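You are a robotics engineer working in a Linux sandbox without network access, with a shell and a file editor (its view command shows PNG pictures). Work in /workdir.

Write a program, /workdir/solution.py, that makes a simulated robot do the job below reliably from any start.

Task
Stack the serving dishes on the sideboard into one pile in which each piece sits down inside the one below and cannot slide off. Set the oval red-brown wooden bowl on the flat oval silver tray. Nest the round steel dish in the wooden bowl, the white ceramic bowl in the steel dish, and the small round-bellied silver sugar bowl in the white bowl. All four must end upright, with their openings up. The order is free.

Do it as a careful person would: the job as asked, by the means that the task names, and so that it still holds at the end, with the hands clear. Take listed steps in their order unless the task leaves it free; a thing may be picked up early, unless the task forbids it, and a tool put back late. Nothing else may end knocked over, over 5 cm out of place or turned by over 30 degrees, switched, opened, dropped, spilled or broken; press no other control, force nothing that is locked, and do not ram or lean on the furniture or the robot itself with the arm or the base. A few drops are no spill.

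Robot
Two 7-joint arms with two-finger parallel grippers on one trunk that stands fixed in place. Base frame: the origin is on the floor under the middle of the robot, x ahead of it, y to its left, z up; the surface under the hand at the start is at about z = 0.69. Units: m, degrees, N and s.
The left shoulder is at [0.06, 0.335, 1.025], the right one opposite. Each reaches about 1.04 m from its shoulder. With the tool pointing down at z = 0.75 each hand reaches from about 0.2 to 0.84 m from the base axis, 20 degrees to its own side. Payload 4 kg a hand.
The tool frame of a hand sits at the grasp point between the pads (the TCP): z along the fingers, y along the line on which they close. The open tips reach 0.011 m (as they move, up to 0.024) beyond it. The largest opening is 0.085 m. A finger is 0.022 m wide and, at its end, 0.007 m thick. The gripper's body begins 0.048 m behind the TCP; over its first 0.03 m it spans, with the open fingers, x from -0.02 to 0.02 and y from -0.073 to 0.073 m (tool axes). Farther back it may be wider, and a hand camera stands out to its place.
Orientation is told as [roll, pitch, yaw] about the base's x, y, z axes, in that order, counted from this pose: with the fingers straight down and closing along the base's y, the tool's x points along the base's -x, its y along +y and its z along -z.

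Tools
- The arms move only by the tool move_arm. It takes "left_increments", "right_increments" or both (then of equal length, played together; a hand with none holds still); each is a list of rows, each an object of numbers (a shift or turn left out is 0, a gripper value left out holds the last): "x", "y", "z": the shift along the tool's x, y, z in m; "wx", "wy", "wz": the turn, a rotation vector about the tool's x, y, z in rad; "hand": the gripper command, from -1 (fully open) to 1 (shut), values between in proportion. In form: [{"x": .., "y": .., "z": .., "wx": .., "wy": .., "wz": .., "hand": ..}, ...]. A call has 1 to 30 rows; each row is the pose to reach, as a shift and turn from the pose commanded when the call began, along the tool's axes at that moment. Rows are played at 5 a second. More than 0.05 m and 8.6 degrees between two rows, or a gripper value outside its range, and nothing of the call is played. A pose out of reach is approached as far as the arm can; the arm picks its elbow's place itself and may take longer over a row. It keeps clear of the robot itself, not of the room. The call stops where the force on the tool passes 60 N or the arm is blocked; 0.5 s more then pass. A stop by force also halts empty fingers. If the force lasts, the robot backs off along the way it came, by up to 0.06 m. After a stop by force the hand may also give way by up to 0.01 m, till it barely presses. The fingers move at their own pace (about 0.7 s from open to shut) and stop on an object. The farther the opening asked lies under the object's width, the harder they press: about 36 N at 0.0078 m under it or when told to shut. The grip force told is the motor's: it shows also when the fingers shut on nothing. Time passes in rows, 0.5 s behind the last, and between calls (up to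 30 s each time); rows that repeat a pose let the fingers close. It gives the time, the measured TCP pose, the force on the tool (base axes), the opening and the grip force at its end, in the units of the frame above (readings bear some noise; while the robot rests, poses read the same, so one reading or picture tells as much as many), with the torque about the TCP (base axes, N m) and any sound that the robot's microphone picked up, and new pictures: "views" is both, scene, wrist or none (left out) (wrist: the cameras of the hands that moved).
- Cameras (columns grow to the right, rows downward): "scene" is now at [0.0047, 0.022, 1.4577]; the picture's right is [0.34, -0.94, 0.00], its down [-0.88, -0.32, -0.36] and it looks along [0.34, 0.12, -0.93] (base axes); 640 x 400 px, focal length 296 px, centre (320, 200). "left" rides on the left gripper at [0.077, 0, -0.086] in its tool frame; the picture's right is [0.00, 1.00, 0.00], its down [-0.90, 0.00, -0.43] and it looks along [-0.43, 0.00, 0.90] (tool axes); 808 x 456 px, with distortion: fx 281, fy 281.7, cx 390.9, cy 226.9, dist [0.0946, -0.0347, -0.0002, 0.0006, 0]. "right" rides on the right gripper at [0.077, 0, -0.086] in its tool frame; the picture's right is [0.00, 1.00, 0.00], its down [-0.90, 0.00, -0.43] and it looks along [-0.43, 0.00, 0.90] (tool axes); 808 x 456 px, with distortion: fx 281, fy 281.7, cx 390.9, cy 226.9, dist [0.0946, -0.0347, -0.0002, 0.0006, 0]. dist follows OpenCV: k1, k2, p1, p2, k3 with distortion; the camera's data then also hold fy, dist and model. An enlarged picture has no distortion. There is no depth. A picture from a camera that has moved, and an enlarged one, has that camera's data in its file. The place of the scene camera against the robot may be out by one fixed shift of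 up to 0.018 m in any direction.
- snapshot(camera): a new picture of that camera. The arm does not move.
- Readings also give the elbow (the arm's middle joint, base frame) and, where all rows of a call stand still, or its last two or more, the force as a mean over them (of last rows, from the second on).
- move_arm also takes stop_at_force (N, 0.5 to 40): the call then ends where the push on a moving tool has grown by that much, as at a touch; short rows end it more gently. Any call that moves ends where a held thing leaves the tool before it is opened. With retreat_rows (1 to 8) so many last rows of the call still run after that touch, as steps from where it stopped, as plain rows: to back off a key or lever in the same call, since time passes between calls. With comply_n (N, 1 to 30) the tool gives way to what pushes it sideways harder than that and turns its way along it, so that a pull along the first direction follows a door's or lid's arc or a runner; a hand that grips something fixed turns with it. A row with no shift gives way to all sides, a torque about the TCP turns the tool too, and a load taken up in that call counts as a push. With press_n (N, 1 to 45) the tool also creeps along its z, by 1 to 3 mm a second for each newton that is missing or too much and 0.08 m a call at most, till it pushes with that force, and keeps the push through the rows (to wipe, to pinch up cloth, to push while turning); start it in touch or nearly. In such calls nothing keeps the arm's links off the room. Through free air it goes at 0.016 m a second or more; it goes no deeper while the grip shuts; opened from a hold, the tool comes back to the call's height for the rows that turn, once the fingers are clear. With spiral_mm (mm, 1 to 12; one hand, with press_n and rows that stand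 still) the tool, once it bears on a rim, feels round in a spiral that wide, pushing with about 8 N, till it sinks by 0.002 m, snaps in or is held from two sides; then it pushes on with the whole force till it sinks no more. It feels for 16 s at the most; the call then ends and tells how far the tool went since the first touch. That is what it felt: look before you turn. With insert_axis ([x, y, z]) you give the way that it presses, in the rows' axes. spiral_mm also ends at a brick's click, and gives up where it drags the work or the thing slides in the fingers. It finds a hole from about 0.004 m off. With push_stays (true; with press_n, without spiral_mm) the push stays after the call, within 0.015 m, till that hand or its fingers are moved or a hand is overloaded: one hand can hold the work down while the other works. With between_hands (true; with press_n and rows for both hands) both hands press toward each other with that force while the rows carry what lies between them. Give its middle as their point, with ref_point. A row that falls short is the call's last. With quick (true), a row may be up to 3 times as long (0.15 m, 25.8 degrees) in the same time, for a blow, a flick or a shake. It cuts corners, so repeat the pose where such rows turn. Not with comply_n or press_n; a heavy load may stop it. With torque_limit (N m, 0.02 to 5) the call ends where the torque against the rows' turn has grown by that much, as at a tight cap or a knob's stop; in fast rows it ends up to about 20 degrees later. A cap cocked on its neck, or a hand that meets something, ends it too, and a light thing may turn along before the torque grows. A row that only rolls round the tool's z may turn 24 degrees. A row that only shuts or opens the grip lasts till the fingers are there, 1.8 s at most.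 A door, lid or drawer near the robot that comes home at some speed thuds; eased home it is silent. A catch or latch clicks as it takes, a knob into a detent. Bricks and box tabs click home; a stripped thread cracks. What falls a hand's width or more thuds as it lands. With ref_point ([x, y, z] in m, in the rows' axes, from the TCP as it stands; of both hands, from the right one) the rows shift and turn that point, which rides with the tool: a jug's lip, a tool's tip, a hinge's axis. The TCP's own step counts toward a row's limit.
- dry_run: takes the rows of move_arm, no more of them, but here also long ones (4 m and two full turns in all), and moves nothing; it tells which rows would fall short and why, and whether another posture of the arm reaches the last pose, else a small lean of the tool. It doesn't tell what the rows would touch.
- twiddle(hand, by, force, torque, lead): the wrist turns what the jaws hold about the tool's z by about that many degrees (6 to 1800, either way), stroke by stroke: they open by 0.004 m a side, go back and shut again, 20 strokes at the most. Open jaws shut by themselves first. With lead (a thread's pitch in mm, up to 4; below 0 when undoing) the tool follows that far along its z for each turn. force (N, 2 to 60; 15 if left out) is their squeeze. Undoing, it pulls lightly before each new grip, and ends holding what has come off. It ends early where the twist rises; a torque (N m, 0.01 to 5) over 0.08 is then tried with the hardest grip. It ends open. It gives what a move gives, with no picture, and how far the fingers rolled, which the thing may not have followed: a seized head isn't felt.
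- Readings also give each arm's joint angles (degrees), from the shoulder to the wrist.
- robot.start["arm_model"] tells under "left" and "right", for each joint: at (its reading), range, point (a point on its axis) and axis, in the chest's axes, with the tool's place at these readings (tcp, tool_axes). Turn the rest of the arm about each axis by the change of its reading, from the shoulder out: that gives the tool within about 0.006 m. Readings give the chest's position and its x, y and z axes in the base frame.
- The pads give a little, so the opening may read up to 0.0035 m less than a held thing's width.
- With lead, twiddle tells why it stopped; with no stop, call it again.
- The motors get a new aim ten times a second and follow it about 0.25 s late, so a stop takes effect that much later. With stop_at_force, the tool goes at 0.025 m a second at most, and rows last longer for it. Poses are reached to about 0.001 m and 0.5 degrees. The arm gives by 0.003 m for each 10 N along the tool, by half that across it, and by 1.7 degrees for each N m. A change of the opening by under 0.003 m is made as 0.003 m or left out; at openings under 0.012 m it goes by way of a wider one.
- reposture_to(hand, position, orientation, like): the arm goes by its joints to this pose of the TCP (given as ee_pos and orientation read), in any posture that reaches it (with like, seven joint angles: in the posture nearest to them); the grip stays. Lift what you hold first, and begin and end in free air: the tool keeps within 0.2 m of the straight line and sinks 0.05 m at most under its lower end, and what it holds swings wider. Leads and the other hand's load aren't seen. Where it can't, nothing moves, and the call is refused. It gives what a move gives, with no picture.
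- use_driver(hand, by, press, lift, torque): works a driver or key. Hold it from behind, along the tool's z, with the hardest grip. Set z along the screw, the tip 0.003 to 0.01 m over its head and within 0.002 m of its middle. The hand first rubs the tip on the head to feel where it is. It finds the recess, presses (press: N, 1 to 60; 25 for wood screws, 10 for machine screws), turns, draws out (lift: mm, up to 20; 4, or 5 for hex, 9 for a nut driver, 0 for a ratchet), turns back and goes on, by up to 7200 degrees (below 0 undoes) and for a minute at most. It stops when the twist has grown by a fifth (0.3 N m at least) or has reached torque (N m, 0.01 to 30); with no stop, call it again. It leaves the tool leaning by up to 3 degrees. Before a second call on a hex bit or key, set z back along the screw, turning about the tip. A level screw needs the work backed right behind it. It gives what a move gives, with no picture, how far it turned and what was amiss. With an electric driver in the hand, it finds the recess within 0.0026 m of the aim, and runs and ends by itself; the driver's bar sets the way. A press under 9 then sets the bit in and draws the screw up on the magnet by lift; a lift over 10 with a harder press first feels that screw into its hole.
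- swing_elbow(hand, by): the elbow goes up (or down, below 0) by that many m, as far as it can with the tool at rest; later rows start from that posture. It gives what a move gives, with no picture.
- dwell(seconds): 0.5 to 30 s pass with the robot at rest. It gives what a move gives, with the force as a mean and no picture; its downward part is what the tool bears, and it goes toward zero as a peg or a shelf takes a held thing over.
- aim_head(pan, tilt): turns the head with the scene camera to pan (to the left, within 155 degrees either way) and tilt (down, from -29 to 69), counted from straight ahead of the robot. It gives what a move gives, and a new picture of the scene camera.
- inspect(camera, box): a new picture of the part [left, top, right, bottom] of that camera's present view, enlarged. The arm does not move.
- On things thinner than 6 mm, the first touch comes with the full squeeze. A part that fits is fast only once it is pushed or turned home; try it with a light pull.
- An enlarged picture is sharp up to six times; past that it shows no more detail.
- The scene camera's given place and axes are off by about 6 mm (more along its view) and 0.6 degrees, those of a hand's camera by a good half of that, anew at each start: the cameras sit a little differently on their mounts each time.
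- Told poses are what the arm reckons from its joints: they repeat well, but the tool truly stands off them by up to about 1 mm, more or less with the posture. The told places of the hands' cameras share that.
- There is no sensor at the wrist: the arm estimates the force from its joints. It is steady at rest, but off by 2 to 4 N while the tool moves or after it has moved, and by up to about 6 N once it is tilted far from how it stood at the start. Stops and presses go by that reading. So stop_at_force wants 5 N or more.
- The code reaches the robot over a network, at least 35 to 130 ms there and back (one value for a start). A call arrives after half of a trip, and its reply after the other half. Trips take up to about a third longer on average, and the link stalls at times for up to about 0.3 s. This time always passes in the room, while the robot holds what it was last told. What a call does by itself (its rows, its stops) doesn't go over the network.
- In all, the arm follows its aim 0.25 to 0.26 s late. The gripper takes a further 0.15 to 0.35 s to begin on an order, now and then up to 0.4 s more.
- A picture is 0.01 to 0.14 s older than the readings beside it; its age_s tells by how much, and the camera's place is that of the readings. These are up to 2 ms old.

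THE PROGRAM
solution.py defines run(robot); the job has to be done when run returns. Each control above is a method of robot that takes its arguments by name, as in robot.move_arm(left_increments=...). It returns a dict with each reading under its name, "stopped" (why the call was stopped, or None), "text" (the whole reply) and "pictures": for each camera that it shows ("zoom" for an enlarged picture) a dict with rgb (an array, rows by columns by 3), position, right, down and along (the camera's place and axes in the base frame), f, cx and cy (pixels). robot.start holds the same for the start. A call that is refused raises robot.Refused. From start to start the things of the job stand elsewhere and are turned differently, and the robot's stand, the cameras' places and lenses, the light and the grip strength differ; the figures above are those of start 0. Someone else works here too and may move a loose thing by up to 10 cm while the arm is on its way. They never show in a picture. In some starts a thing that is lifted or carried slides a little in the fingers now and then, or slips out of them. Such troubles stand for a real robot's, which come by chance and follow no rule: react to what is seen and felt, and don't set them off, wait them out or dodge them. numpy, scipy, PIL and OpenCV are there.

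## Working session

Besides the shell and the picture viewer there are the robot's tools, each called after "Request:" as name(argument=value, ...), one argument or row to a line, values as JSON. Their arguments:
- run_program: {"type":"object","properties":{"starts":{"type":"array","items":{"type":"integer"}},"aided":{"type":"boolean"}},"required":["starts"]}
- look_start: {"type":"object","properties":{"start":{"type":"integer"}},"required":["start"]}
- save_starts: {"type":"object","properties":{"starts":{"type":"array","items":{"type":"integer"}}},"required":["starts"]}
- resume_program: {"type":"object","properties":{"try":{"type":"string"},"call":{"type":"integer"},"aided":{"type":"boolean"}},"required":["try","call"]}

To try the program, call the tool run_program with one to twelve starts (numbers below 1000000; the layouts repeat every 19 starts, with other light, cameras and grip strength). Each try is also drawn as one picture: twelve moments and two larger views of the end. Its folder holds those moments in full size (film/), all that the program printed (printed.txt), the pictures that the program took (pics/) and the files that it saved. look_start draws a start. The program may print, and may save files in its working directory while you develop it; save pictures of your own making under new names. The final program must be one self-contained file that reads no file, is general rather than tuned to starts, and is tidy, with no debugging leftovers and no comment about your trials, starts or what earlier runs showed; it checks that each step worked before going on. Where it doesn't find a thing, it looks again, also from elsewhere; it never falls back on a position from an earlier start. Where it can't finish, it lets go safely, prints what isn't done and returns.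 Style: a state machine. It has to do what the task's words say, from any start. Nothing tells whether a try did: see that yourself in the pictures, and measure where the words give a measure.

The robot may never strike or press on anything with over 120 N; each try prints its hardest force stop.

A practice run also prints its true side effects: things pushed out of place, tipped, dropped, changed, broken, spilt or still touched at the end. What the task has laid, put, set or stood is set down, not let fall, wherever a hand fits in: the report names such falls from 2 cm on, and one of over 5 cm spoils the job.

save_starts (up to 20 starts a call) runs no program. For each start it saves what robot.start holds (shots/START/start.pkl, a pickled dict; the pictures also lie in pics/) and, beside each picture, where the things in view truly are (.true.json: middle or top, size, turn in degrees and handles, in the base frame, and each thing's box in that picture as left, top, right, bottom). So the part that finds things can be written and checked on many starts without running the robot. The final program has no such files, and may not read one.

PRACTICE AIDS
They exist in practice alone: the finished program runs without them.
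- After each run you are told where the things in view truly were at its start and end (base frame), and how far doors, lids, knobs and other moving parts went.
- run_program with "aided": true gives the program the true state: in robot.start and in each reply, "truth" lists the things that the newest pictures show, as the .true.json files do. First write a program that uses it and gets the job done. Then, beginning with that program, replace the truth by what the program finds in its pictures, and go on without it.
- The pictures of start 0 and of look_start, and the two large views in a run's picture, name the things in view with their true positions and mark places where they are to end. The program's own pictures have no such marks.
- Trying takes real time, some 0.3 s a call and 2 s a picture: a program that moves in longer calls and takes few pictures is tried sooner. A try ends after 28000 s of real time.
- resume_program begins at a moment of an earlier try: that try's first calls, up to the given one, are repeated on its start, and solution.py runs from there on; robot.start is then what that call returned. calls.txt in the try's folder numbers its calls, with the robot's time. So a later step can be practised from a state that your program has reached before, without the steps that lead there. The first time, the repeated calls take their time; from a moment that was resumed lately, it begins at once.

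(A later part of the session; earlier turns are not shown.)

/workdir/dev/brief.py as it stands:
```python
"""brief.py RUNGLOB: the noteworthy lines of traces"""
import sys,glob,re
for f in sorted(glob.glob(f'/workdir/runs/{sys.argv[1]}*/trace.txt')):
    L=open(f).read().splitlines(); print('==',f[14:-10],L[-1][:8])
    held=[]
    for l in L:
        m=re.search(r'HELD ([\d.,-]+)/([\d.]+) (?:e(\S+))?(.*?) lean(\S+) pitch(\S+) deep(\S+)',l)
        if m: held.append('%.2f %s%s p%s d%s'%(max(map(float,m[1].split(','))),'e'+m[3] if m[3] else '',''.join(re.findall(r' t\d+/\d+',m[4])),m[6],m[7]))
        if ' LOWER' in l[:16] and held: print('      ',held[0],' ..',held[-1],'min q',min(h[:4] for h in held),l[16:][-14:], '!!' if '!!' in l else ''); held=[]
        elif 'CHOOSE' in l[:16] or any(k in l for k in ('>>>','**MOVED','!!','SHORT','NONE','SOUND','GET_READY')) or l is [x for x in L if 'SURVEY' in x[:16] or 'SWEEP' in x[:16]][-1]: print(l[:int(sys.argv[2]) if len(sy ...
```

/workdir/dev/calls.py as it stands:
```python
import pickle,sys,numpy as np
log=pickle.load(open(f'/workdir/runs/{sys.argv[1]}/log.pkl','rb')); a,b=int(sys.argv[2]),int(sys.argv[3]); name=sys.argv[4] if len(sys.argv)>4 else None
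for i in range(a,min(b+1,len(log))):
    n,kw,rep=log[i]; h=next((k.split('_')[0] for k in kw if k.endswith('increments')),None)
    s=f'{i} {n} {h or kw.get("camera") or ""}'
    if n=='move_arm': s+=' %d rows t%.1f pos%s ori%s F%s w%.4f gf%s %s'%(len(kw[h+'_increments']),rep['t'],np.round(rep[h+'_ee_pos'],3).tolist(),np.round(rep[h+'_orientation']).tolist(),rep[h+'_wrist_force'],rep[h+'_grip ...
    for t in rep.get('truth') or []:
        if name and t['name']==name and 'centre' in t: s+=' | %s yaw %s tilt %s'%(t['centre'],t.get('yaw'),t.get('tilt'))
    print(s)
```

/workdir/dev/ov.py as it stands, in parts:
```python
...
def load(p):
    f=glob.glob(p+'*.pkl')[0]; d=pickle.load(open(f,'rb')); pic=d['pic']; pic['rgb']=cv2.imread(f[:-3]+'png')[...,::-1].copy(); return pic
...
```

Request:
run_program(
  starts=[26,37,20,21],
  aided=true,
)

```text
start 26: the program ran to its end; ended at 330 s after 155 calls; force stops 0; side effects: none; picture: runs/011_start26/film.png
truly, at the start (base frame, m): wooden bowl middle [0.314, -0.202, 0.719], turned 66.0 degrees; silver tray middle [0.331, 0.176, 0.695], turned -92.0 degrees; steel parts dish middle [0.32, -0.543, 0.711], turned 34.0 degrees; wooden bowl top [0.314, -0.202, 0.698], turned 66.0 degrees; water bowl middle [0.561, -0.543, 0.719], turned 78.0 degrees; parts dish top [0.32, -0.543, 0.704], turned 34.0 degrees; silver sugar bowl middle [0.349, 0.534, 0.729], turned -77.0 degrees; water bowl top [0.561, -0.543, 0.695], turned 78.0 degrees; top left small parts cabinet drawer middle [0.509, -0.675, 0.938], slid to 0.0 (shut 0.0, open 0.125); second left small parts cabinet drawer middle [0.509, -0.675, 0.865], slid to 0.0 (shut 0.0, open 0.125); top second small parts cabinet drawer middle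 [0.509, -0.772, 0.938], slid to 0.0 (shut 0.0, open 0.125); third left small parts cabinet drawer middle [0.509, -0.675, 0.792], slid to 0.0 (shut 0.0, open 0.125); second second small parts cabinet drawer middle [0.509, -0.772, 0.865], slid to 0.0 (shut 0.0, open 0.125); candle lantern middle [0.55, -0.147, 0.792], turned -86.0 degrees; pillar candle middle [0.55, -0.147, 0.751], turned -90.0 degrees; sealed napkin carton middle [0.488, 0.085, 0.764], turned -87.0 degrees
truly, at the end (base frame, m): wooden bowl middle [0.331, 0.178, 0.722], turned 91.0 degrees; silver tray middle [0.331, 0.176, 0.695], turned -92.0 degrees; steel parts dish middle [0.331, 0.176, 0.738], turned -70.0 degrees; wooden bowl top [0.331, 0.178, 0.701], turned 91.0 degrees; water bowl middle [0.33, 0.177, 0.762], turned 156.0 degrees; parts dish top [0.332, 0.175, 0.731], turned -70.0 degrees; silver sugar bowl middle [0.335, 0.169, 0.777], turned -74.0 degrees; water bowl top [0.33, 0.176, 0.738], turned 156.0 degrees; loudspeaker middle [0.499, 0.364, 0.825], turned -93.0 degrees; speaker volume knob middle [0.405, 0.399, 0.736], turned to 0.0 degrees (shut 0.0, open 270.0); pepper shaker middle [0.502, -0.331, 0.734], turned -90.0 degrees; salt shaker middle [0.514, -0.281, 0.734], turned -90.0 degrees; sealed napkin carton middle [0.488, 0.085, 0.764], turned -87.0 degrees; candle lantern middle [0.55, -0.147, 0.792], turned -86.0 degrees; pillar candle middle [0.55, -0.147, 0.751], turned -90.0 degrees
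truly, parts that move: top left small parts cabinet drawer slides from 0 (shut) to 125 (open) mm: 0 at the start, 0 to 0 on the way, 0 at the end; second left small parts cabinet drawer slides from 0 (shut) to 125 (open) mm: 0 at the start, 0 to 0 on the way, 0 at the end; top second small parts cabinet drawer slides from 0 (shut) to 125 (open) mm: 0 at the start, 0 to 0 on the way, 0 at the end; third left small parts cabinet drawer slides from 0 (shut) to 125 (open) mm: 0 at the start, 0 to 0 on the way, 0 at the end; second second small parts cabinet drawer slides from 0 (shut) to 125 (open) mm: 0 at the start, 0 to 0 on the way, 0 at the end; top third small parts cabinet drawer slides from 0 (shut) to 125 (open) mm: 0 at the start, 0 to 0 on the way, 0 at the end; third second small parts cabinet drawer slides from 0 (shut) to 125 (open) mm: 0 at the start, 0 to 0 on the way, 0 at the end; speaker volume knob turns from 0 (shut) to 270 (open) degrees: 0 at the start, 0 to 0 on the way, 0 at the end
The pile is complete.

start 37: the program ran to its end; ended at 408 s after 190 calls; force stops 0; side effects: none; picture: runs/011_start37/film.png
truly, at the start (base frame, m): wooden bowl middle [0.394, -0.099, 0.719], turned -98.0 degrees; silver tray middle [0.348, 0.284, 0.695], turned -94.0 degrees; steel parts dish middle [0.37, -0.37, 0.711], turned -90.0 degrees; wooden bowl top [0.394, -0.099, 0.698], turned -98.0 degrees; water bowl middle [0.407, -0.555, 0.719], turned 162.0 degrees; parts dish top [0.37, -0.37, 0.704], turned -90.0 degrees; silver sugar bowl middle [0.327, 0.579, 0.729], turned 29.0 degrees; water bowl top [0.407, -0.555, 0.695], turned 162.0 degrees; top left small parts cabinet drawer middle [0.559, -0.625, 0.938], slid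 to 0.0 (shut 0.0, open 0.125); second left small parts cabinet drawer middle [0.559, -0.625, 0.865], slid to 0.0 (shut 0.0, open 0.125); moth sticker middle [0.315, 0.045, 0.691], its own corners [[0.31, 0.091, 0.69], [0.27, 0.033, 0.69], [0.319, -0.001, 0.69], [0.359, 0.056, 0.69]], 100% lying open; sealed napkin carton middle [0.538, 0.135, 0.764], turned -87.0 degrees; top second small parts cabinet drawer middle [0.559, -0.722, 0.938], slid to 0.0 (shut 0.0, open 0.125); third left small parts cabinet drawer middle [0.559, -0.625, 0.792], slid to 0.0 (shut 0.0, open 0.125); napkin stand middle [0.538, 0.14, 0.767], turned -87.0 degrees; candle lantern middle [0.6, -0.097, 0.792], turned -86.0 degrees
truly, at the end (base frame, m): wooden bowl middle [0.347, 0.284, 0.722], turned -100.0 degrees; silver tray middle [0.348, 0.284, 0.695], turned -94.0 degrees; steel parts dish middle [0.348, 0.286, 0.737], turned -146.0 degrees; wooden bowl top [0.347, 0.284, 0.701], turned -100.0 degrees; water bowl middle [0.347, 0.285, 0.763], turned -54.0 degrees; parts dish top [0.348, 0.286, 0.73], turned -146.0 degrees; silver sugar bowl middle [0.356, 0.287, 0.778], turned 44.0 degrees; water bowl top [0.348, 0.285, 0.739], turned -54.0 degrees; loudspeaker middle [0.549, 0.414, 0.825], turned -93.0 degrees; speaker volume knob middle [0.455, 0.449, 0.736], turned to 0.0 degrees (shut 0.0, open 270.0); sealed napkin carton middle [0.538, 0.135, 0.764], turned -87.0 degrees; pepper shaker middle [0.552, -0.281, 0.734], turned -90.0 degrees; top left small parts cabinet drawer middle [0.559, -0.625, 0.938], slid to 0.0 (shut 0.0, open 0.125); salt shaker middle [0.564, -0.231, 0.734], turned -90.0 degrees
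truly, parts that move: top left small parts cabinet drawer slides from 0 (shut) to 125 (open) mm: 0 at the start, 0 to 0 on the way, 0 at the end; second left small parts cabinet drawer slides from 0 (shut) to 125 (open) mm: 0 at the start, 0 to 0 on the way, 0 at the end; top second small parts cabinet drawer slides from 0 (shut) to 125 (open) mm: 0 at the start, 0 to 0 on the way, 0 at the end; third left small parts cabinet drawer slides from 0 (shut) to 125 (open) mm: 0 at the start, 0 to 0 on the way, 0 at the end; second second small parts cabinet drawer slides from 0 (shut) to 125 (open) mm: 0 at the start, 0 to 0 on the way, 0 at the end; speaker volume knob turns from 0 (shut) to 270 (open) degrees: 0 at the start, 0 to 0 on the way, 0 at the end; top third small parts cabinet drawer slides from 0 (shut) to 125 (open) mm: 0 at the start, 0 to 0 on the way, 0 at the end; third second small parts cabinet drawer slides from 0 (shut) to 125 (open) mm: 0 at the start, 0 to 0 on the way, 0 at the end
The sugar bowl slipped out.
The sugar bowl isn't where it was.
The pile is complete.

start 20: the program ran to its end; ended at 330 s after 154 calls; force stops 0; side effects: none; picture: runs/011_start20/film.png
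truly, at the start (base frame, m): wooden bowl middle [0.394, -0.149, 0.719], turned -98.0 degrees; silver tray middle [0.381, 0.176, 0.695], turned -92.0 degrees; steel parts dish middle [0.384, -0.452, 0.711], turned 4.0 degrees; wooden bowl top [0.394, -0.149, 0.698], turned -98.0 degrees; water bowl middle [0.591, -0.52, 0.719], turned -52.0 degrees; parts dish top [0.384, -0.452, 0.704], turned 4.0 degrees; silver sugar bowl middle [0.313, 0.469, 0.729], turned 76.0 degrees; water bowl top [0.591, -0.52, 0.695], turned -52.0 degrees; top left small parts cabinet drawer middle [0.559, -0.675, 0.938], slid to 0.0 (shut 0.0, open 0.125); second left small parts cabinet drawer middle [0.559, -0.675, 0.865], slid to 0.0 (shut 0.0, open 0.125); top second small parts cabinet drawer middle [0.559, -0.772, 0.938], slid to 0.0 (shut 0.0, open 0.125); third left small parts cabinet drawer middle [0.559, -0.675, 0.792], slid to 0.0 (shut 0.0, open 0.125); second second small parts cabinet drawer middle [0.559, -0.772, 0.865], slid to 0.0 (shut 0.0, open 0.125); sealed napkin carton middle [0.538, 0.085, 0.764], turned -87.0 degrees; moth sticker middle [0.315, -0.005, 0.691], its own corners [[0.31, 0.041, 0.69], [0.27, -0.017, 0.69], [0.319, -0.051, 0.69], [0.359, 0.006, 0.69]], 100% lying open; bottom left small parts cabinet drawer middle [0.559, -0.675, 0.719], slid to 0.0 (shut 0.0, open 0.125)
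truly, at the end (base frame, m): wooden bowl middle [0.382, 0.182, 0.722], turned -87.0 degrees; silver tray middle [0.381, 0.176, 0.695], turned -92.0 degrees; steel parts dish middle [0.382, 0.178, 0.738], turned 2.0 degrees; water bowl middle [0.382, 0.178, 0.761], turned 104.0 degrees; parts dish top [0.382, 0.178, 0.731], turned 2.0 degrees; silver sugar bowl middle [0.384, 0.183, 0.775], turned 72.0 degrees; water bowl top [0.382, 0.178, 0.736], turned 104.0 degrees; loudspeaker middle [0.549, 0.364, 0.825], turned -93.0 degrees; speaker volume knob middle [0.455, 0.399, 0.736], turned to 0.0 degrees (shut 0.0, open 270.0); pepper shaker middle [0.552, -0.331, 0.734], turned -90.0 degrees; salt shaker middle [0.564, -0.281, 0.734], turned -90.0 degrees
truly, parts that move: top left small parts cabinet drawer slides from 0 (shut) to 125 (open) mm: 0 at the start, 0 to 0 on the way, 0 at the end; second left small parts cabinet drawer slides from 0 (shut) to 125 (open) mm: 0 at the start, 0 to 0 on the way, 0 at the end; top second small parts cabinet drawer slides from 0 (shut) to 125 (open) mm: 0 at the start, 0 to 0 on the way, 0 at the end; third left small parts cabinet drawer slides from 0 (shut) to 125 (open) mm: 0 at the start, 0 to 0 on the way, 0 at the end; second second small parts cabinet drawer slides from 0 (shut) to 125 (open) mm: 0 at the start, 0 to 0 on the way, 0 at the end; bottom left small parts cabinet drawer slides from 0 (shut) to 125 (open) mm: 0 at the start, 0 to 0 on the way, 0 at the end; third second small parts cabinet drawer slides from 0 (shut) to 125 (open) mm: 0 at the start, 0 to 0 on the way, 0 at the end; speaker volume knob turns from 0 (shut) to 270 (open) degrees: 0 at the start, 0 to 0 on the way, 0 at the end
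The pile is complete.

start 21: the program ran to its end; ended at 387 s after 175 calls; force stops 0; side effects: none; picture: runs/011_start21/film.png
truly, at the start (base frame, m): wooden bowl middle [0.334, -0.183, 0.719], turned -88.0 degrees; silver tray middle [0.364, 0.237, 0.695], turned -85.0 degrees; steel parts dish middle [0.358, -0.51, 0.711], turned -58.0 degrees; wooden bowl top [0.334, -0.183, 0.698], turned -88.0 degrees; water bowl middle [0.606, -0.483, 0.719], turned -140.0 degrees; parts dish top [0.358, -0.51, 0.704], turned -58.0 degrees; silver sugar bowl middle [0.365, 0.482, 0.729], turned 11.0 degrees; water bowl top [0.606, -0.483, 0.695], turned -140.0 degrees; top left small parts cabinet drawer middle [0.559, -0.675, 0.938], slid to 0.0 (shut 0.0, open 0.125); second left small parts cabinet drawer middle [0.559, -0.675, 0.865], slid to 0.0 (shut 0.0, open 0.125); third left small parts cabinet drawer middle [0.559, -0.675, 0.792], slid to 0.0 (shut 0.0, open 0.125); top second small parts cabinet drawer middle [0.559, -0.772, 0.938], slid to 0.0 (shut 0.0, open 0.125); second second small parts cabinet drawer middle [0.559, -0.772, 0.865], slid to 0.0 (shut 0.0, open 0.125); bottom left small parts cabinet drawer middle [0.559, -0.675, 0.719], slid to 0.0 (shut 0.0, open 0.125); third second small parts cabinet drawer middle [0.559, -0.772, 0.792], slid to 0.0 (shut 0.0, open 0.125); sealed napkin carton middle [0.538, 0.085, 0.764], turned -87.0 degrees
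truly, at the end (base frame, m): wooden bowl middle [0.363, 0.237, 0.722], turned 95.0 degrees; silver tray middle [0.364, 0.237, 0.695], turned -85.0 degrees; steel parts dish middle [0.363, 0.237, 0.738], turned -48.0 degrees; wooden bowl top [0.363, 0.237, 0.701], turned 95.0 degrees; water bowl middle [0.363, 0.237, 0.765], turned -87.0 degrees; parts dish top [0.363, 0.237, 0.731], turned -48.0 degrees; silver sugar bowl middle [0.37, 0.237, 0.779], turned 13.0 degrees; water bowl top [0.363, 0.237, 0.74], turned -87.0 degrees; loudspeaker middle [0.549, 0.364, 0.825], turned -93.0 degrees; speaker volume knob middle [0.455, 0.399, 0.736], turned to 0.0 degrees (shut 0.0, open 270.0); pepper shaker middle [0.552, -0.331, 0.734], turned -90.0 degrees; salt shaker middle [0.564, -0.281, 0.734], turned -90.0 degrees
truly, parts that move: top left small parts cabinet drawer slides from 0 (shut) to 125 (open) mm: 0 at the start, 0 to 0 on the way, 0 at the end; second left small parts cabinet drawer slides from 0 (shut) to 125 (open) mm: 0 at the start, 0 to 0 on the way, 0 at the end; third left small parts cabinet drawer slides from 0 (shut) to 125 (open) mm: 0 at the start, 0 to 0 on the way, 0 at the end; top second small parts cabinet drawer slides from 0 (shut) to 125 (open) mm: 0 at the start, 0 to 0 on the way, 0 at the end; second second small parts cabinet drawer slides from 0 (shut) to 125 (open) mm: 0 at the start, 0 to 0 on the way, 0 at the end; bottom left small parts cabinet drawer slides from 0 (shut) to 125 (open) mm: 0 at the start, 0 to 0 on the way, 0 at the end; third second small parts cabinet drawer slides from 0 (shut) to 125 (open) mm: 0 at the start, 0 to 0 on the way, 0 at the end; speaker volume knob turns from 0 (shut) to 270 (open) degrees: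 0 at the start, 0 to 0 on the way, 0 at the end
The sugar bowl isn't between the fingers.
The pile is complete.
```

```bash
cd /workdir; python dev/brief.py 011 200
```

```text
== 011_start20 154 330s
 28  96s CHOOSE right wood->tray side 149->156 yaw -109->-102
       1.24 e-1,-4,-3 t3/1 p1 d19  .. 1.36 e1,-2,-2 t2/4 p1 d20 min q 1.24 w0.0055 Fz-2 
 58 150s CHOOSE right steel->wood side -90->-88 yaw -180->-178
       1.16 e0,3,0 t3/2 p2 d23  .. 1.48 e-1,1,1 t1/0 p1 d23 min q 1.16 w0.0031 Fz0 
 93 218s CHOOSE right white->steel side 120->-88 yaw -150->2
       1.34 e-2,-1,0 p-0 d24  .. 1.64 e1,0,0 t0/1 p0 d24 min q 1.34 w0.0035 Fz1 
127 285s CHOOSE left sugar->white side -159->-163 yaw 111->107
       0.85 e0,1,2 t3/4 p-0 d25  .. 1.04 e0,2,1 t3/2 p0 d23 min q 0.85  | w0.0101 Fz1 !!
154 330s SURVEY sugar 1.19/3.7 e-1,0,0 t0/1 y5 | white c1.32 e0,0,-1 t0/1 | steel  e0,1,0 t0/1 | wood c0.71 e-1,-3,0 y-1 | tray c1.12 e1,2,1
154 330s CHOOSE >>> The pile is complete.
== 011_start21 175 387s
 28  97s CHOOSE right wood->tray side 42->-133 yaw -249->-64
       1.36 e-2,6,3 t2/0 p-1 d28  .. 1.64 e2,-2,-2 t4/2 p8 d20 min q 1.36 w0.0052 Fz-2 
 59 161s CHOOSE right steel->wood side -90->-85 yaw -180->-175
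       1.12 e-1,3,0 t2/2 p0 d21  .. 1.52 e-1,0,1 t1/1 p-3 d17 min q 1.12 w0.0028 Fz0 
 94 232s CHOOSE right white->steel side 135->-175 yaw -135->-85
       1.10 e0,-1,1 t1/0 p1 d25  .. 1.65 e1,0,-1 t0/1 p1 d23 min q 1.10 | w0.0036 Fz-0 !!
129 301s CHOOSE left sugar->white side 147->140 yaw 57->50
134 311s REACH  1.32/0.8 e3,1,-1 y1 | 0.43/0.7 e-41,-41,-1 y-1 | **MOVED@133 silver sugar bowl [0.365, 0.482, 0.729]->[0.404, 0.525, 0.729] yaw 11.0->13.0 tilt 0 | >>> The sugar bowl isn't between the
148 340s CHOOSE left sugar->white side 171->170 yaw 81->80
       0.88 e-1,6,-5 t6/3 p5 d20  .. 1.26 e1,1,2 t3/0 p1 d22 min q 0.88 | w0.0092 Fz-1 !!
175 387s SURVEY sugar 1.08/3.4 0.55/3.6 0.54/3.8 0.50/3.5 1.08/3.4 e0,1,-4 y1 | white c1.14 e-1,1,-5 | steel  e0,0,0 t0/1 | wood c0.80 e0,0,-3 y-0 | tray c1.02 e1,0,1
175 387s CHOOSE >>> The pile is complete.
== 011_start26 155 329s
 28  97s CHOOSE right wood->tray side 133->155 yaw -125->-102
       1.33 e6,2,-4 t1/1 p0 d21  .. 1.33 e1,0,-3 t2/3 p-0 d21 min q 1.23 w0.0064 Fz-2 
 60 156s CHOOSE right steel->wood side 15->-91 yaw -75->-181
       1.13 e-4,-4,-1 t1/2 p0 d20  .. 1.43 e2,2,0 t1/0 p1 d22 min q 1.13 w0.0048 Fz4 
 94 220s CHOOSE right white->steel side 120->-166 yaw -150->-76
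       1.38 e0,-1,0 t1/1 p1 d24  .. 1.73 e2,0,-1 t0/1 p1 d23 min q 1.38 w0.0032 Fz2 
128 282s CHOOSE left sugar->white side 177->179 yaw 87->89
       0.85 e1,1,0 t1/3 p-1 d22  .. 1.15 e0,2,2 t1/3 p1 d25 min q 0.85 | w0.0097 Fz-2 !!
155 329s SURVEY sugar 1.19/3.7 e0,0,-2 t0/2 y-5 | white c1.26 e2,0,-2 t0/2 | steel  e1,1,0 t0/3 | wood c0.75 e1,-1,-3 y-2 | tray c1.16 e1,1,1
155 329s CHOOSE >>> The pile is complete.
== 011_start37 190 407s
 28  98s CHOOSE right wood->tray side -166->-162 yaw -88->-84
       1.48 e1,3,-1 t2/1 p0 d23  .. 1.54 e1,-2,-4 t1/2 p-1 d18 min q 1.43 w0.0053 Fz-0 
 59 155s CHOOSE right steel->wood side -30->-84 yaw -120->-174
       1.35 e-5,1,-2 t2/2 p1 d20  .. 1.56 e-1,-1,0 t1/1 p8 d12 min q 1.32 w0.0029 Fz-1 
 94 224s CHOOSE right white->steel side 75->-144 yaw -195->-54
       1.68 e-2,-1,-1 t1/1 p1 d24  .. 1.62 e0,-1,-1 t0/1 p2 d22 min q 1.54  | w0.0029 Fz1 !!
128 288s CHOOSE left sugar->white side 165->171 yaw 75->81
138 305s CARRY  HELD 0.98,0.90,0.82,0.99/1.0 e0,-1,1 t2/4 y1 lean13 pitch-2 deep25 | white 1.56/1.0 e-1,6,-3 t0/1 | !!@138  row 7 (left hand): the held thing left the tool; the commanded p
138 305s CARRY  >>> The sugar bowl slipped out.
152 333s CHOOSE left sugar->white side 165->171 yaw 75->81
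155 339s REACH  0.83/1.0 e-20,-14,13 t14/0 y4 | **MOVED@154 silver sugar bowl [0.31, 0.54, 0.729]->[0.366, 0.533, 0.729] yaw 41.0->42.0 tilt 0 | **MOVED@155 silver sugar bowl [0.366, 0.533, 0.729]->[0
166 363s CHOOSE left sugar->white side 165->171 yaw 75->81
       0.99 e0,-1,1 t2/4 p-2 d25  .. 0.97 e0,-1,0 t1/3 p-0 d24 min q 0.97  | w0.0099 Fz1 !!
190 407s SURVEY sugar 1.09/3.2 0.53/3.8 0.54/3.7 0.56/3.3 1.09/3.2 e-2,0,-3 y-2 | white c1.07 e1,-1,-3 | steel  e-1,-2,1 t0/1 | wood c0.67 e0,0,-3 y1 | tray c0.87 e0,0,1
190 407s CHOOSE >>> The pile is complete.
```

```bash
cd /workdir; python dev/calls.py 011_start37 133 142 'silver sugar bowl' | cut -c1-260; python - <<'E'
import pickle
log=pickle.load(open('/workdir/runs/011_start37/log.pkl','rb'))
print(log[138][2]['stopped']); print([l for l in log[138][2]['text'].split('\n') if 'left_' not in l and 'right_' not in l])
E
grep -E "HELD" runs/011_start37/trace.txt runs/011_start21/trace.txt | sed -n '1,7p;17,21p' | cut -c16-125
```

```text
133 snapshot left | [0.327, 0.579, 0.729] yaw 29.0 tilt 0
134 move_arm left 3 rows t300.1 pos[0.287, 0.582, 0.768] ori[13.0, 0.0, 75.0] F[-1.2, 0.6, 0.0] w0.0099 gf35.2  | [0.328, 0.579, 0.731] yaw 29.0 tilt 4
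135 move_arm left 4 rows t301.6 pos[0.287, 0.582, 0.794] ori[13.0, 0.0, 75.0] F[-0.5, -0.4, -0.1] w0.0099 gf35.2  | [0.328, 0.579, 0.757] yaw 29.0 tilt 4
136 snapshot left | [0.328, 0.578, 0.756] yaw 29.0 tilt 4
137 snapshot right | [0.328, 0.578, 0.756] yaw 29.0 tilt 4
138 move_arm left 9 rows t304.7 pos[0.294, 0.5, 0.839] ori[13.0, -2.0, 77.0] F[-1.0, 0.4, -1.0] w0.0000 gf25.5 stopped in row 7 (left hand): the held thing left the tool;  | [0.316, 0.53, 0.735] yaw 36.0 tilt 14
139 move_arm left 3 rows t306.5 pos[0.294, 0.5, 0.839] ori[13.0, -2.0, 77.0] F[-1.3, 0.6, -0.6] w0.0220 gf0.1  | [0.31, 0.54, 0.729] yaw 41.0 tilt 0
140 move_arm left 9 rows t309.0 pos[0.311, 0.493, 0.918] ori[13.0, -2.0, 77.0] F[-0.4, -0.2, 0.9] w0.0220 gf0.2  | [0.31, 0.54, 0.729] yaw 41.0 tilt 0
141 snapshot left | [0.31, 0.54, 0.729] yaw 41.0 tilt 0
142 snapshot right | [0.31, 0.54, 0.729] yaw 41.0 tilt 0
stopped in row 7 (left hand): the held thing left the tool; the commanded pose is now the measured one
['t: 304.7', "left joints allow a turn about the tool's z of: [130.0, -360.0]", 'chest position: [-0.0, -0.0001, 1.0249]', 'chest axes: [[1.0, 0.0, 0.0], [0.0, 1.0, -0.0001], [0.0, 0.0001, 1.0]]', 'head pan, tilt: [0.7, 68.8]', 'stopped in row 7 (left hand): the held thing left the tool; the commanded pose is now the measured one']
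7/trace.txt: 38 116s CARRY  HELD 1.48,1.47,1.40,1.47/1.2 e1,3,-1 t2/1 y3 lean-19 pitch0 deep23 | tray 1.74/1.0
7/trace.txt: 41 120s CARRY  HELD 1.36,1.36,1.35,1.43/1.1 e3,-4,-4 t2/1 y-1 lean-18 pitch-2 deep19 | tray 1.59/
7/trace.txt: 43 120s CARRY  HELD 1.48,1.54,1.54,1.54/1.2 e1,-2,-4 t1/2 y6 lean-19 pitch-1 deep18 | tray 1.40/0
7/trace.txt: 69 174s CARRY  HELD 1.34,1.33,1.33,1.35/1.3 e-5,1,-2 t2/2 lean-20 pitch1 deep20 | wood 1.39/1.0 e
7/trace.txt: 72 178s CARRY  HELD 1.25,1.29,1.32,1.32/1.6 e-2,0,0 t7/7 lean-21 pitch7 deep12 | wood 1.38/1.0 e1
7/trace.txt: 75 182s CARRY  HELD 1.39,1.40,1.38,1.42/1.6 e-1,-2,1 t1/0 lean-22 pitch7 deep13 | wood 1.38/1.5 e
7/trace.txt: 77 182s CARRY  HELD 1.54,1.55,1.56,1.55/1.6 e-1,-1,0 t1/1 lean-21 pitch8 deep12 | wood 1.16/0.8 e
1/trace.txt: 44 126s CARRY  HELD 1.63,1.63,1.63,1.64/1.2 e2,-2,-2 t4/2 y-1 lean-20 pitch8 deep20 | tray 1.46/0
1/trace.txt: 69 182s CARRY  HELD 1.12,1.10,1.05,1.12/1.1 e-1,3,0 t2/2 lean-20 pitch0 deep21 | wood 1.48/1.0 e0
1/trace.txt: 72 187s CARRY  HELD 1.37,1.38,1.26,1.38/1.5 e0,1,0 t3/3 lean-21 pitch-2 deep21 | wood 1.24/1.2 e0
1/trace.txt: 75 191s CARRY  HELD 1.36,1.36,1.35,1.44/1.5 e-1,1,0 t1/0 lean-20 pitch-2 deep21 | wood 1.41/1.4 e
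1/trace.txt: 77 191s CARRY  HELD 1.47,1.48,1.47,1.52/1.5 e-1,0,1 t1/1 lean-20 pitch-3 deep17 | wood 1.10/0.9 1
```

Request:
run_program(
  starts=[22,23,24,25,27,28],
  aided=true,
)

```text
start 22: the program ran to its end; ended at 335 s after 153 calls; force stops 0; side effects: none; picture: runs/012_start22/film.png
truly, at the start (base frame, m): wooden bowl middle [0.394, -0.199, 0.719], turned -98.0 degrees; silver tray middle [0.381, 0.126, 0.695], turned -92.0 degrees; steel parts dish middle [0.342, -0.552, 0.711], turned -145.0 degrees; wooden bowl top [0.394, -0.199, 0.698], turned -98.0 degrees; water bowl middle [0.561, -0.587, 0.719], turned 104.0 degrees; parts dish top [0.342, -0.552, 0.704], turned -145.0 degrees; silver sugar bowl middle [0.36, 0.429, 0.729], turned 35.0 degrees; water bowl top [0.561, -0.587, 0.695], turned 104.0 degrees; top left small parts cabinet drawer middle [0.559, -0.725, 0.938], slid to 0.0 (shut 0.0, open 0.125); second left small parts cabinet drawer middle [0.559, -0.725, 0.865], slid to 0.0 (shut 0.0, open 0.125); top second small parts cabinet drawer middle [0.559, -0.822, 0.938], slid to 0.0 (shut 0.0, open 0.125); third left small parts cabinet drawer middle [0.559, -0.725, 0.792], slid to 0.0 (shut 0.0, open 0.125); second second small parts cabinet drawer middle [0.559, -0.822, 0.865], slid to 0.0 (shut 0.0, open 0.125); sealed napkin carton middle [0.537, 0.035, 0.764], turned -87.0 degrees; moth sticker middle [0.315, -0.055, 0.691], its own corners [[0.31, -0.009, 0.69], [0.27, -0.067, 0.69], [0.319, -0.101, 0.69], [0.359, -0.044, 0.69]], 100% lying open; napkin stand middle [0.538, 0.04, 0.767], turned -87.0 degrees
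truly, at the end (base frame, m): wooden bowl middle [0.381, 0.124, 0.722], turned -92.0 degrees; silver tray middle [0.381, 0.126, 0.695], turned -92.0 degrees; steel parts dish middle [0.382, 0.121, 0.736], turned -148.0 degrees; wooden bowl top [0.381, 0.124, 0.701], turned -92.0 degrees; water bowl middle [0.382, 0.122, 0.761], turned 101.0 degrees; parts dish top [0.382, 0.121, 0.729], turned -148.0 degrees; silver sugar bowl middle [0.387, 0.126, 0.776], turned 32.0 degrees; water bowl top [0.382, 0.121, 0.737], turned 101.0 degrees; loudspeaker middle [0.549, 0.314, 0.825], turned -93.0 degrees; speaker volume knob middle [0.455, 0.349, 0.736], turned to 0.0 degrees (shut 0.0, open 270.0); pepper shaker middle [0.552, -0.381, 0.734], turned -90.0 degrees; salt shaker middle [0.564, -0.331, 0.734], turned -90.0 degrees
truly, parts that move: top left small parts cabinet drawer slides from 0 (shut) to 125 (open) mm: 0 at the start, 0 to 0 on the way, 0 at the end; second left small parts cabinet drawer slides from 0 (shut) to 125 (open) mm: 0 at the start, 0 to 0 on the way, 0 at the end; top second small parts cabinet drawer slides from 0 (shut) to 125 (open) mm: 0 at the start, 0 to 0 on the way, 0 at the end; third left small parts cabinet drawer slides from 0 (shut) to 125 (open) mm: 0 at the start, 0 to 0 on the way, 0 at the end; second second small parts cabinet drawer slides from 0 (shut) to 125 (open) mm: 0 at the start, 0 to 0 on the way, 0 at the end; third second small parts cabinet drawer slides from 0 (shut) to 125 (open) mm: 0 at the start, 0 to 0 on the way, 0 at the end; bottom left small parts cabinet drawer slides from 0 (shut) to 125 (open) mm: 0 at the start, 0 to 0 on the way, 0 at the end; speaker volume knob turns from 0 (shut) to 270 (open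) degrees: 0 at the start, 0 to 0 on the way, 0 at the end
The pile is complete.

start 23: the program ran to its end; ended at 316 s after 149 calls; force stops 0; side effects: none; picture: runs/012_start23/film.png
truly, at the start (base frame, m): wooden bowl middle [0.394, -0.149, 0.719], turned -98.0 degrees; silver tray middle [0.381, 0.176, 0.695], turned -92.0 degrees; steel parts dish middle [0.375, -0.395, 0.711], turned 179.0 degrees; wooden bowl top [0.394, -0.149, 0.698], turned -98.0 degrees; water bowl middle [0.597, -0.481, 0.719], turned -22.0 degrees; parts dish top [0.375, -0.395, 0.704], turned 179.0 degrees; silver sugar bowl middle [0.325, 0.393, 0.729], turned 176.0 degrees; water bowl top [0.597, -0.481, 0.695], turned -22.0 degrees; top left small parts cabinet drawer middle [0.559, -0.675, 0.938], slid to 0.0 (shut 0.0, open 0.125); second left small parts cabinet drawer middle [0.559, -0.675, 0.865], slid to 0.0 (shut 0.0, open 0.125); top second small parts cabinet drawer middle [0.559, -0.772, 0.938], slid to 0.0 (shut 0.0, open 0.125); sealed napkin carton middle [0.538, 0.085, 0.764], turned -87.0 degrees; third left small parts cabinet drawer middle [0.559, -0.675, 0.792], slid to 0.0 (shut 0.0, open 0.125); second second small parts cabinet drawer middle [0.559, -0.772, 0.865], slid to 0.0 (shut 0.0, open 0.125); moth sticker middle [0.315, -0.005, 0.691], its own corners [[0.31, 0.041, 0.69], [0.27, -0.017, 0.69], [0.319, -0.051, 0.69], [0.359, 0.006, 0.69]], 100% lying open; napkin stand middle [0.538, 0.09, 0.767], turned -87.0 degrees
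truly, at the end (base frame, m): wooden bowl middle [0.378, 0.181, 0.722], turned -86.0 degrees; silver tray middle [0.381, 0.176, 0.695], turned -92.0 degrees; steel parts dish middle [0.378, 0.181, 0.738], turned -177.0 degrees; wooden bowl top [0.378, 0.181, 0.701], turned -86.0 degrees; water bowl middle [0.378, 0.18, 0.761], turned 31.0 degrees; parts dish top [0.378, 0.181, 0.731], turned -177.0 degrees; silver sugar bowl middle [0.368, 0.176, 0.776], turned 179.0 degrees; water bowl top [0.378, 0.18, 0.737], turned 31.0 degrees; loudspeaker middle [0.549, 0.364, 0.825], turned -93.0 degrees; speaker volume knob middle [0.455, 0.399, 0.736], turned to 0.0 degrees (shut 0.0, open 270.0); pepper shaker middle [0.552, -0.331, 0.734], turned -90.0 degrees; salt shaker middle [0.564, -0.281, 0.734], turned -90.0 degrees
truly, parts that move: top left small parts cabinet drawer slides from 0 (shut) to 125 (open) mm: 0 at the start, 0 to 0 on the way, 0 at the end; second left small parts cabinet drawer slides from 0 (shut) to 125 (open) mm: 0 at the start, 0 to 0 on the way, 0 at the end; top second small parts cabinet drawer slides from 0 (shut) to 125 (open) mm: 0 at the start, 0 to 0 on the way, 0 at the end; third left small parts cabinet drawer slides from 0 (shut) to 125 (open) mm: 0 at the start, 0 to 0 on the way, 0 at the end; second second small parts cabinet drawer slides from 0 (shut) to 125 (open) mm: 0 at the start, 0 to 0 on the way, 0 at the end; top third small parts cabinet drawer slides from 0 (shut) to 125 (open) mm: 0 at the start, 0 to 0 on the way, 0 at the end; speaker volume knob turns from 0 (shut) to 270 (open) degrees: 0 at the start, 0 to 0 on the way, 0 at the end; top sideboard drawer slides from 0 (shut) to 300 (open) mm: 0 at the start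, 0 to 0 on the way, 0 at the end
The pile is complete.

start 24: the program ran to its end; ended at 346 s after 163 calls; force stops 0; side effects: none; picture: runs/012_start24/film.png
truly, at the start (base frame, m): wooden bowl middle [0.428, -0.177, 0.719], turned 90.0 degrees; silver tray middle [0.431, 0.126, 0.695], turned -92.0 degrees; steel parts dish middle [0.399, -0.48, 0.711], turned -126.0 degrees; wooden bowl top [0.428, -0.177, 0.698], turned 90.0 degrees; water bowl middle [0.61, -0.53, 0.719], turned -90.0 degrees; parts dish top [0.399, -0.48, 0.704], turned -126.0 degrees; silver sugar bowl middle [0.386, 0.374, 0.729], turned -95.0 degrees; water bowl top [0.61, -0.53, 0.695], turned -90.0 degrees; top left small parts cabinet drawer middle [0.609, -0.725, 0.938], slid to 0.0 (shut 0.0, open 0.125); moth sticker middle [0.365, -0.055, 0.691], its own corners [[0.36, -0.009, 0.69], [0.32, -0.067, 0.69], [0.369, -0.101, 0.69], [0.409, -0.044, 0.69]], 100% lying open; sealed napkin carton middle [0.587, 0.035, 0.764], turned -87.0 degrees; second left small parts cabinet drawer middle [0.609, -0.725, 0.865], slid to 0.0 (shut 0.0, open 0.125); napkin stand middle [0.588, 0.04, 0.767], turned -87.0 degrees; top second small parts cabinet drawer middle [0.609, -0.822, 0.938], slid to 0.0 (shut 0.0, open 0.125); third left small parts cabinet drawer middle [0.609, -0.725, 0.792], slid to 0.0 (shut 0.0, open 0.125); second second small parts cabinet drawer middle [0.609, -0.822, 0.865], slid to 0.0 (shut 0.0, open 0.125)
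truly, at the end (base frame, m): wooden bowl middle [0.43, 0.112, 0.722], turned 93.0 degrees; silver tray middle [0.431, 0.126, 0.695], turned -92.0 degrees; steel parts dish middle [0.431, 0.108, 0.738], turned -125.0 degrees; wooden bowl top [0.43, 0.112, 0.701], turned 93.0 degrees; water bowl middle [0.43, 0.108, 0.761], turned -22.0 degrees; parts dish top [0.431, 0.108, 0.731], turned -125.0 degrees; silver sugar bowl middle [0.428, 0.103, 0.775], turned -104.0 degrees; water bowl top [0.431, 0.108, 0.736], turned -22.0 degrees; loudspeaker middle [0.599, 0.314, 0.825], turned -93.0 degrees; speaker volume knob middle [0.505, 0.349, 0.736], turned to 0.0 degrees (shut 0.0, open 270.0)
truly, parts that move: top left small parts cabinet drawer slides from 0 (shut) to 125 (open) mm: 0 at the start, 0 to 0 on the way, 0 at the end; second left small parts cabinet drawer slides from 0 (shut) to 125 (open) mm: 0 at the start, 0 to 0 on the way, 0 at the end; top second small parts cabinet drawer slides from 0 (shut) to 125 (open) mm: 0 at the start, 0 to 0 on the way, 0 at the end; third left small parts cabinet drawer slides from 0 (shut) to 125 (open) mm: 0 at the start, 0 to 0 on the way, 0 at the end; second second small parts cabinet drawer slides from 0 (shut) to 125 (open) mm: 0 at the start, 0 to 0 on the way, 0 at the end; speaker volume knob turns from 0 (shut) to 270 (open) degrees: 0 at the start, 0 to 0 on the way, 0 at the end; top sideboard drawer slides from 0 (shut) to 300 (open) mm: 0 at the start, 0 to 0 on the way, 0 at the end; window end sideboard door turns from 0 (shut) to 100 (open) degrees: 0 at the start, 0 to 0 on the way, 0 at the end
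The steel dish isn't where it was.
The pile is complete.

start 25: the program ran to its end; ended at 374 s after 168 calls; force stops 0; side effects: none; picture: runs/012_start25/film.png
truly, at the start (base frame, m): wooden bowl middle [0.394, -0.099, 0.719], turned -98.0 degrees; silver tray middle [0.381, 0.226, 0.695], turned -92.0 degrees; steel parts dish middle [0.369, -0.598, 0.711], turned 71.0 degrees; wooden bowl top [0.394, -0.099, 0.698], turned -98.0 degrees; water bowl middle [0.589, -0.434, 0.719], turned -88.0 degrees; parts dish top [0.369, -0.598, 0.704], turned 71.0 degrees; silver sugar bowl middle [0.376, 0.455, 0.729], turned -108.0 degrees; water bowl top [0.589, -0.434, 0.695], turned -88.0 degrees; top left small parts cabinet drawer middle [0.559, -0.625, 0.938], slid to 0.0 (shut 0.0, open 0.125); second left small parts cabinet drawer middle [0.559, -0.625, 0.865], slid to 0.0 (shut 0.0, open 0.125); top second small parts cabinet drawer middle [0.559, -0.722, 0.938], slid to 0.0 (shut 0.0, open 0.125); third left small parts cabinet drawer middle [0.559, -0.625, 0.792], slid to 0.0 (shut 0.0, open 0.125); second second small parts cabinet drawer middle [0.559, -0.722, 0.865], slid to 0.0 (shut 0.0, open 0.125); moth sticker middle [0.315, 0.045, 0.691], its own corners [[0.31, 0.091, 0.69], [0.27, 0.033, 0.69], [0.319, -0.001, 0.69], [0.359, 0.056, 0.69]], 100% lying open; sealed napkin carton middle [0.538, 0.135, 0.764], turned -87.0 degrees; candle lantern middle [0.6, -0.097, 0.792], turned -86.0 degrees
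truly, at the end (base frame, m): wooden bowl middle [0.38, 0.226, 0.722], turned -94.0 degrees; silver tray middle [0.381, 0.226, 0.695], turned -92.0 degrees; steel parts dish middle [0.38, 0.226, 0.739], turned -56.0 degrees; wooden bowl top [0.38, 0.226, 0.701], turned -94.0 degrees; water bowl middle [0.38, 0.23, 0.764], turned -64.0 degrees; parts dish top [0.38, 0.226, 0.732], turned -56.0 degrees; silver sugar bowl middle [0.383, 0.229, 0.778], turned -103.0 degrees; water bowl top [0.38, 0.229, 0.74], turned -64.0 degrees; loudspeaker middle [0.549, 0.414, 0.825], turned -93.0 degrees; speaker volume knob middle [0.455, 0.449, 0.736], turned to 0.0 degrees (shut 0.0, open 270.0); sealed napkin carton middle [0.538, 0.135, 0.764], turned -87.0 degrees; pepper shaker middle [0.552, -0.281, 0.734], turned -90.0 degrees; top left small parts cabinet drawer middle [0.559, -0.625, 0.938], slid to 0.0 (shut 0.0, open 0.125); salt shaker middle [0.564, -0.231, 0.734], turned -90.0 degrees
truly, parts that move: top left small parts cabinet drawer slides from 0 (shut) to 125 (open) mm: 0 at the start, 0 to 0 on the way, 0 at the end; second left small parts cabinet drawer slides from 0 (shut) to 125 (open) mm: 0 at the start, 0 to 0 on the way, 0 at the end; top second small parts cabinet drawer slides from 0 (shut) to 125 (open) mm: 0 at the start, 0 to 0 on the way, 0 at the end; third left small parts cabinet drawer slides from 0 (shut) to 125 (open) mm: 0 at the start, 0 to 0 on the way, 0 at the end; second second small parts cabinet drawer slides from 0 (shut) to 125 (open) mm: 0 at the start, 0 to 0 on the way, 0 at the end; third second small parts cabinet drawer slides from 0 (shut) to 125 (open) mm: 0 at the start, 0 to 0 on the way, 0 at the end; speaker volume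 knob turns from 0 (shut) to 270 (open) degrees: 0 at the start, 0 to 0 on the way, 0 at the end; top third small parts cabinet drawer slides from 0 (shut) to 125 (open) mm: 0 at the start, 0 to 0 on the way, 0 at the end
The steel dish isn't where it was.
The pile is complete.

start 27: the program ran to its end; ended at 339 s after 154 calls; force stops 0; side effects: none; picture: runs/012_start27/film.png
truly, at the start (base frame, m): wooden bowl middle [0.358, -0.24, 0.719], turned 112.0 degrees; silver tray middle [0.381, 0.176, 0.695], turned -92.0 degrees; steel parts dish middle [0.35, -0.629, 0.711], turned -87.0 degrees; wooden bowl top [0.358, -0.24, 0.698], turned 112.0 degrees; water bowl middle [0.553, -0.533, 0.719], turned -180.0 degrees; parts dish top [0.35, -0.629, 0.704], turned -87.0 degrees; silver sugar bowl middle [0.383, 0.457, 0.729], turned -77.0 degrees; water bowl top [0.553, -0.533, 0.695], turned -180.0 degrees; top left small parts cabinet drawer middle [0.559, -0.675, 0.938], slid to 0.0 (shut 0.0, open 0.125); second left small parts cabinet drawer middle [0.559, -0.675, 0.865], slid to 0.0 (shut 0.0, open 0.125); top second small parts cabinet drawer middle [0.559, -0.772, 0.938], slid to 0.0 (shut 0.0, open 0.125); candle lantern middle [0.6, -0.147, 0.792], turned -86.0 degrees; pillar candle middle [0.6, -0.147, 0.751], turned -90.0 degrees; third left small parts cabinet drawer middle [0.559, -0.675, 0.792], slid to 0.0 (shut 0.0, open 0.125); second second small parts cabinet drawer middle [0.559, -0.772, 0.865], slid to 0.0 (shut 0.0, open 0.125); sealed napkin carton middle [0.538, 0.085, 0.764], turned -87.0 degrees
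truly, at the end (base frame, m): wooden bowl middle [0.383, 0.175, 0.722], turned -91.0 degrees; silver tray middle [0.381, 0.176, 0.695], turned -92.0 degrees; steel parts dish middle [0.383, 0.175, 0.738], turned 151.0 degrees; wooden bowl top [0.383, 0.175, 0.701], turned -91.0 degrees; water bowl middle [0.382, 0.178, 0.764], turned -66.0 degrees; parts dish top [0.383, 0.175, 0.731], turned 151.0 degrees; silver sugar bowl middle [0.389, 0.166, 0.779], turned -75.0 degrees; water bowl top [0.381, 0.177, 0.74], turned -66.0 degrees; loudspeaker middle [0.549, 0.364, 0.825], turned -93.0 degrees; speaker volume knob middle [0.455, 0.399, 0.736], turned to 0.0 degrees (shut 0.0, open 270.0); pepper shaker middle [0.552, -0.331, 0.734], turned -90.0 degrees; salt shaker middle [0.564, -0.281, 0.734], turned -90.0 degrees
truly, parts that move: top left small parts cabinet drawer slides from 0 (shut) to 125 (open) mm: 0 at the start, 0 to 0 on the way, 0 at the end; second left small parts cabinet drawer slides from 0 (shut) to 125 (open) mm: 0 at the start, 0 to 0 on the way, 0 at the end; top second small parts cabinet drawer slides from 0 (shut) to 125 (open) mm: 0 at the start, 0 to 0 on the way, 0 at the end; third left small parts cabinet drawer slides from 0 (shut) to 125 (open) mm: 0 at the start, 0 to 0 on the way, 0 at the end; second second small parts cabinet drawer slides from 0 (shut) to 125 (open) mm: 0 at the start, 0 to 0 on the way, 0 at the end; third second small parts cabinet drawer slides from 0 (shut) to 125 (open) mm: 0 at the start, 0 to 0 on the way, 0 at the end; bottom left small parts cabinet drawer slides from 0 (shut) to 125 (open) mm: 0 at the start, 0 to 0 on the way, 0 at the end; speaker volume knob turns from 0 (shut) to 270 (open)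 degrees: 0 at the start, 0 to 0 on the way, 0 at the end
The pile is complete.

start 28: the program ran to its end; ended at 334 s after 161 calls; force stops 0; side effects: none; picture: runs/012_start28/film.png
truly, at the start (base frame, m): wooden bowl middle [0.285, -0.095, 0.719], turned 87.0 degrees; silver tray middle [0.331, 0.226, 0.695], turned -92.0 degrees; steel parts dish middle [0.349, -0.398, 0.711], turned -83.0 degrees; wooden bowl top [0.285, -0.095, 0.698], turned 87.0 degrees; water bowl middle [0.544, -0.436, 0.719], turned -178.0 degrees; parts dish top [0.349, -0.398, 0.704], turned -83.0 degrees; silver sugar bowl middle [0.347, 0.59, 0.729], turned 4.0 degrees; water bowl top [0.544, -0.436, 0.695], turned -178.0 degrees; top left small parts cabinet drawer middle [0.509, -0.625, 0.938], slid to 0.0 (shut 0.0, open 0.125); sealed napkin carton middle [0.488, 0.135, 0.764], turned -87.0 degrees; second left small parts cabinet drawer middle [0.509, -0.625, 0.865], slid to 0.0 (shut 0.0, open 0.125); napkin stand middle [0.488, 0.14, 0.767], turned -87.0 degrees; candle lantern middle [0.55, -0.097, 0.792], turned -86.0 degrees; pillar candle middle [0.55, -0.097, 0.751], turned -90.0 degrees; moth sticker middle [0.265, 0.045, 0.691], its own corners [[0.26, 0.091, 0.69], [0.22, 0.033, 0.69], [0.269, -0.001, 0.69], [0.309, 0.056, 0.69]], 100% lying open; third left small parts cabinet drawer middle [0.509, -0.625, 0.792], slid to 0.0 (shut 0.0, open 0.125)
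truly, at the end (base frame, m): wooden bowl middle [0.33, 0.225, 0.722], turned -91.0 degrees; silver tray middle [0.331, 0.226, 0.695], turned -92.0 degrees; steel parts dish middle [0.33, 0.223, 0.738], turned 151.0 degrees; wooden bowl top [0.33, 0.225, 0.701], turned -91.0 degrees; water bowl middle [0.33, 0.224, 0.765], turned -90.0 degrees; parts dish top [0.331, 0.222, 0.731], turned 151.0 degrees; silver sugar bowl middle [0.329, 0.222, 0.779], turned 7.0 degrees; water bowl top [0.33, 0.224, 0.74], turned -90.0 degrees; loudspeaker middle [0.499, 0.414, 0.825], turned -93.0 degrees; speaker volume knob middle [0.405, 0.449, 0.736], turned to 0.0 degrees (shut 0.0, open 270.0); sealed napkin carton middle [0.488, 0.135, 0.764], turned -87.0 degrees; pepper shaker middle [0.502, -0.281, 0.734], turned -90.0 degrees; top left small parts cabinet drawer middle [0.509, -0.625, 0.938], slid to 0.0 (shut 0.0, open 0.125); salt shaker middle [0.514, -0.231, 0.734], turned -90.0 degrees; napkin stand middle [0.488, 0.14, 0.767], turned -87.0 degrees; second left small parts cabinet drawer middle [0.509, -0.625, 0.865], slid to 0.0 (shut 0.0, open 0.125)
truly, parts that move: top left small parts cabinet drawer slides from 0 (shut) to 125 (open) mm: 0 at the start, 0 to 0 on the way, 0 at the end; second left small parts cabinet drawer slides from 0 (shut) to 125 (open) mm: 0 at the start, 0 to 0 on the way, 0 at the end; third left small parts cabinet drawer slides from 0 (shut) to 125 (open) mm: 0 at the start, 0 to 0 on the way, 0 at the end; speaker volume knob turns from 0 (shut) to 270 (open) degrees: 0 at the start, 0 to 0 on the way, 0 at the end; top second small parts cabinet drawer slides from 0 (shut) to 125 (open) mm: 0 at the start, 0 to 0 on the way, 0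 at the end; second second small parts cabinet drawer slides from 0 (shut) to 125 (open) mm: 0 at the start, 0 to 0 on the way, 0 at the end; top third small parts cabinet drawer slides from 0 (shut) to 125 (open) mm: 0 at the start, 0 to 0 on the way, 0 at the end; third second small parts cabinet drawer slides from 0 (shut) to 125 (open) mm: 0 at the start, 0 to 0 on the way, 0 at the end
The pile is complete.
```

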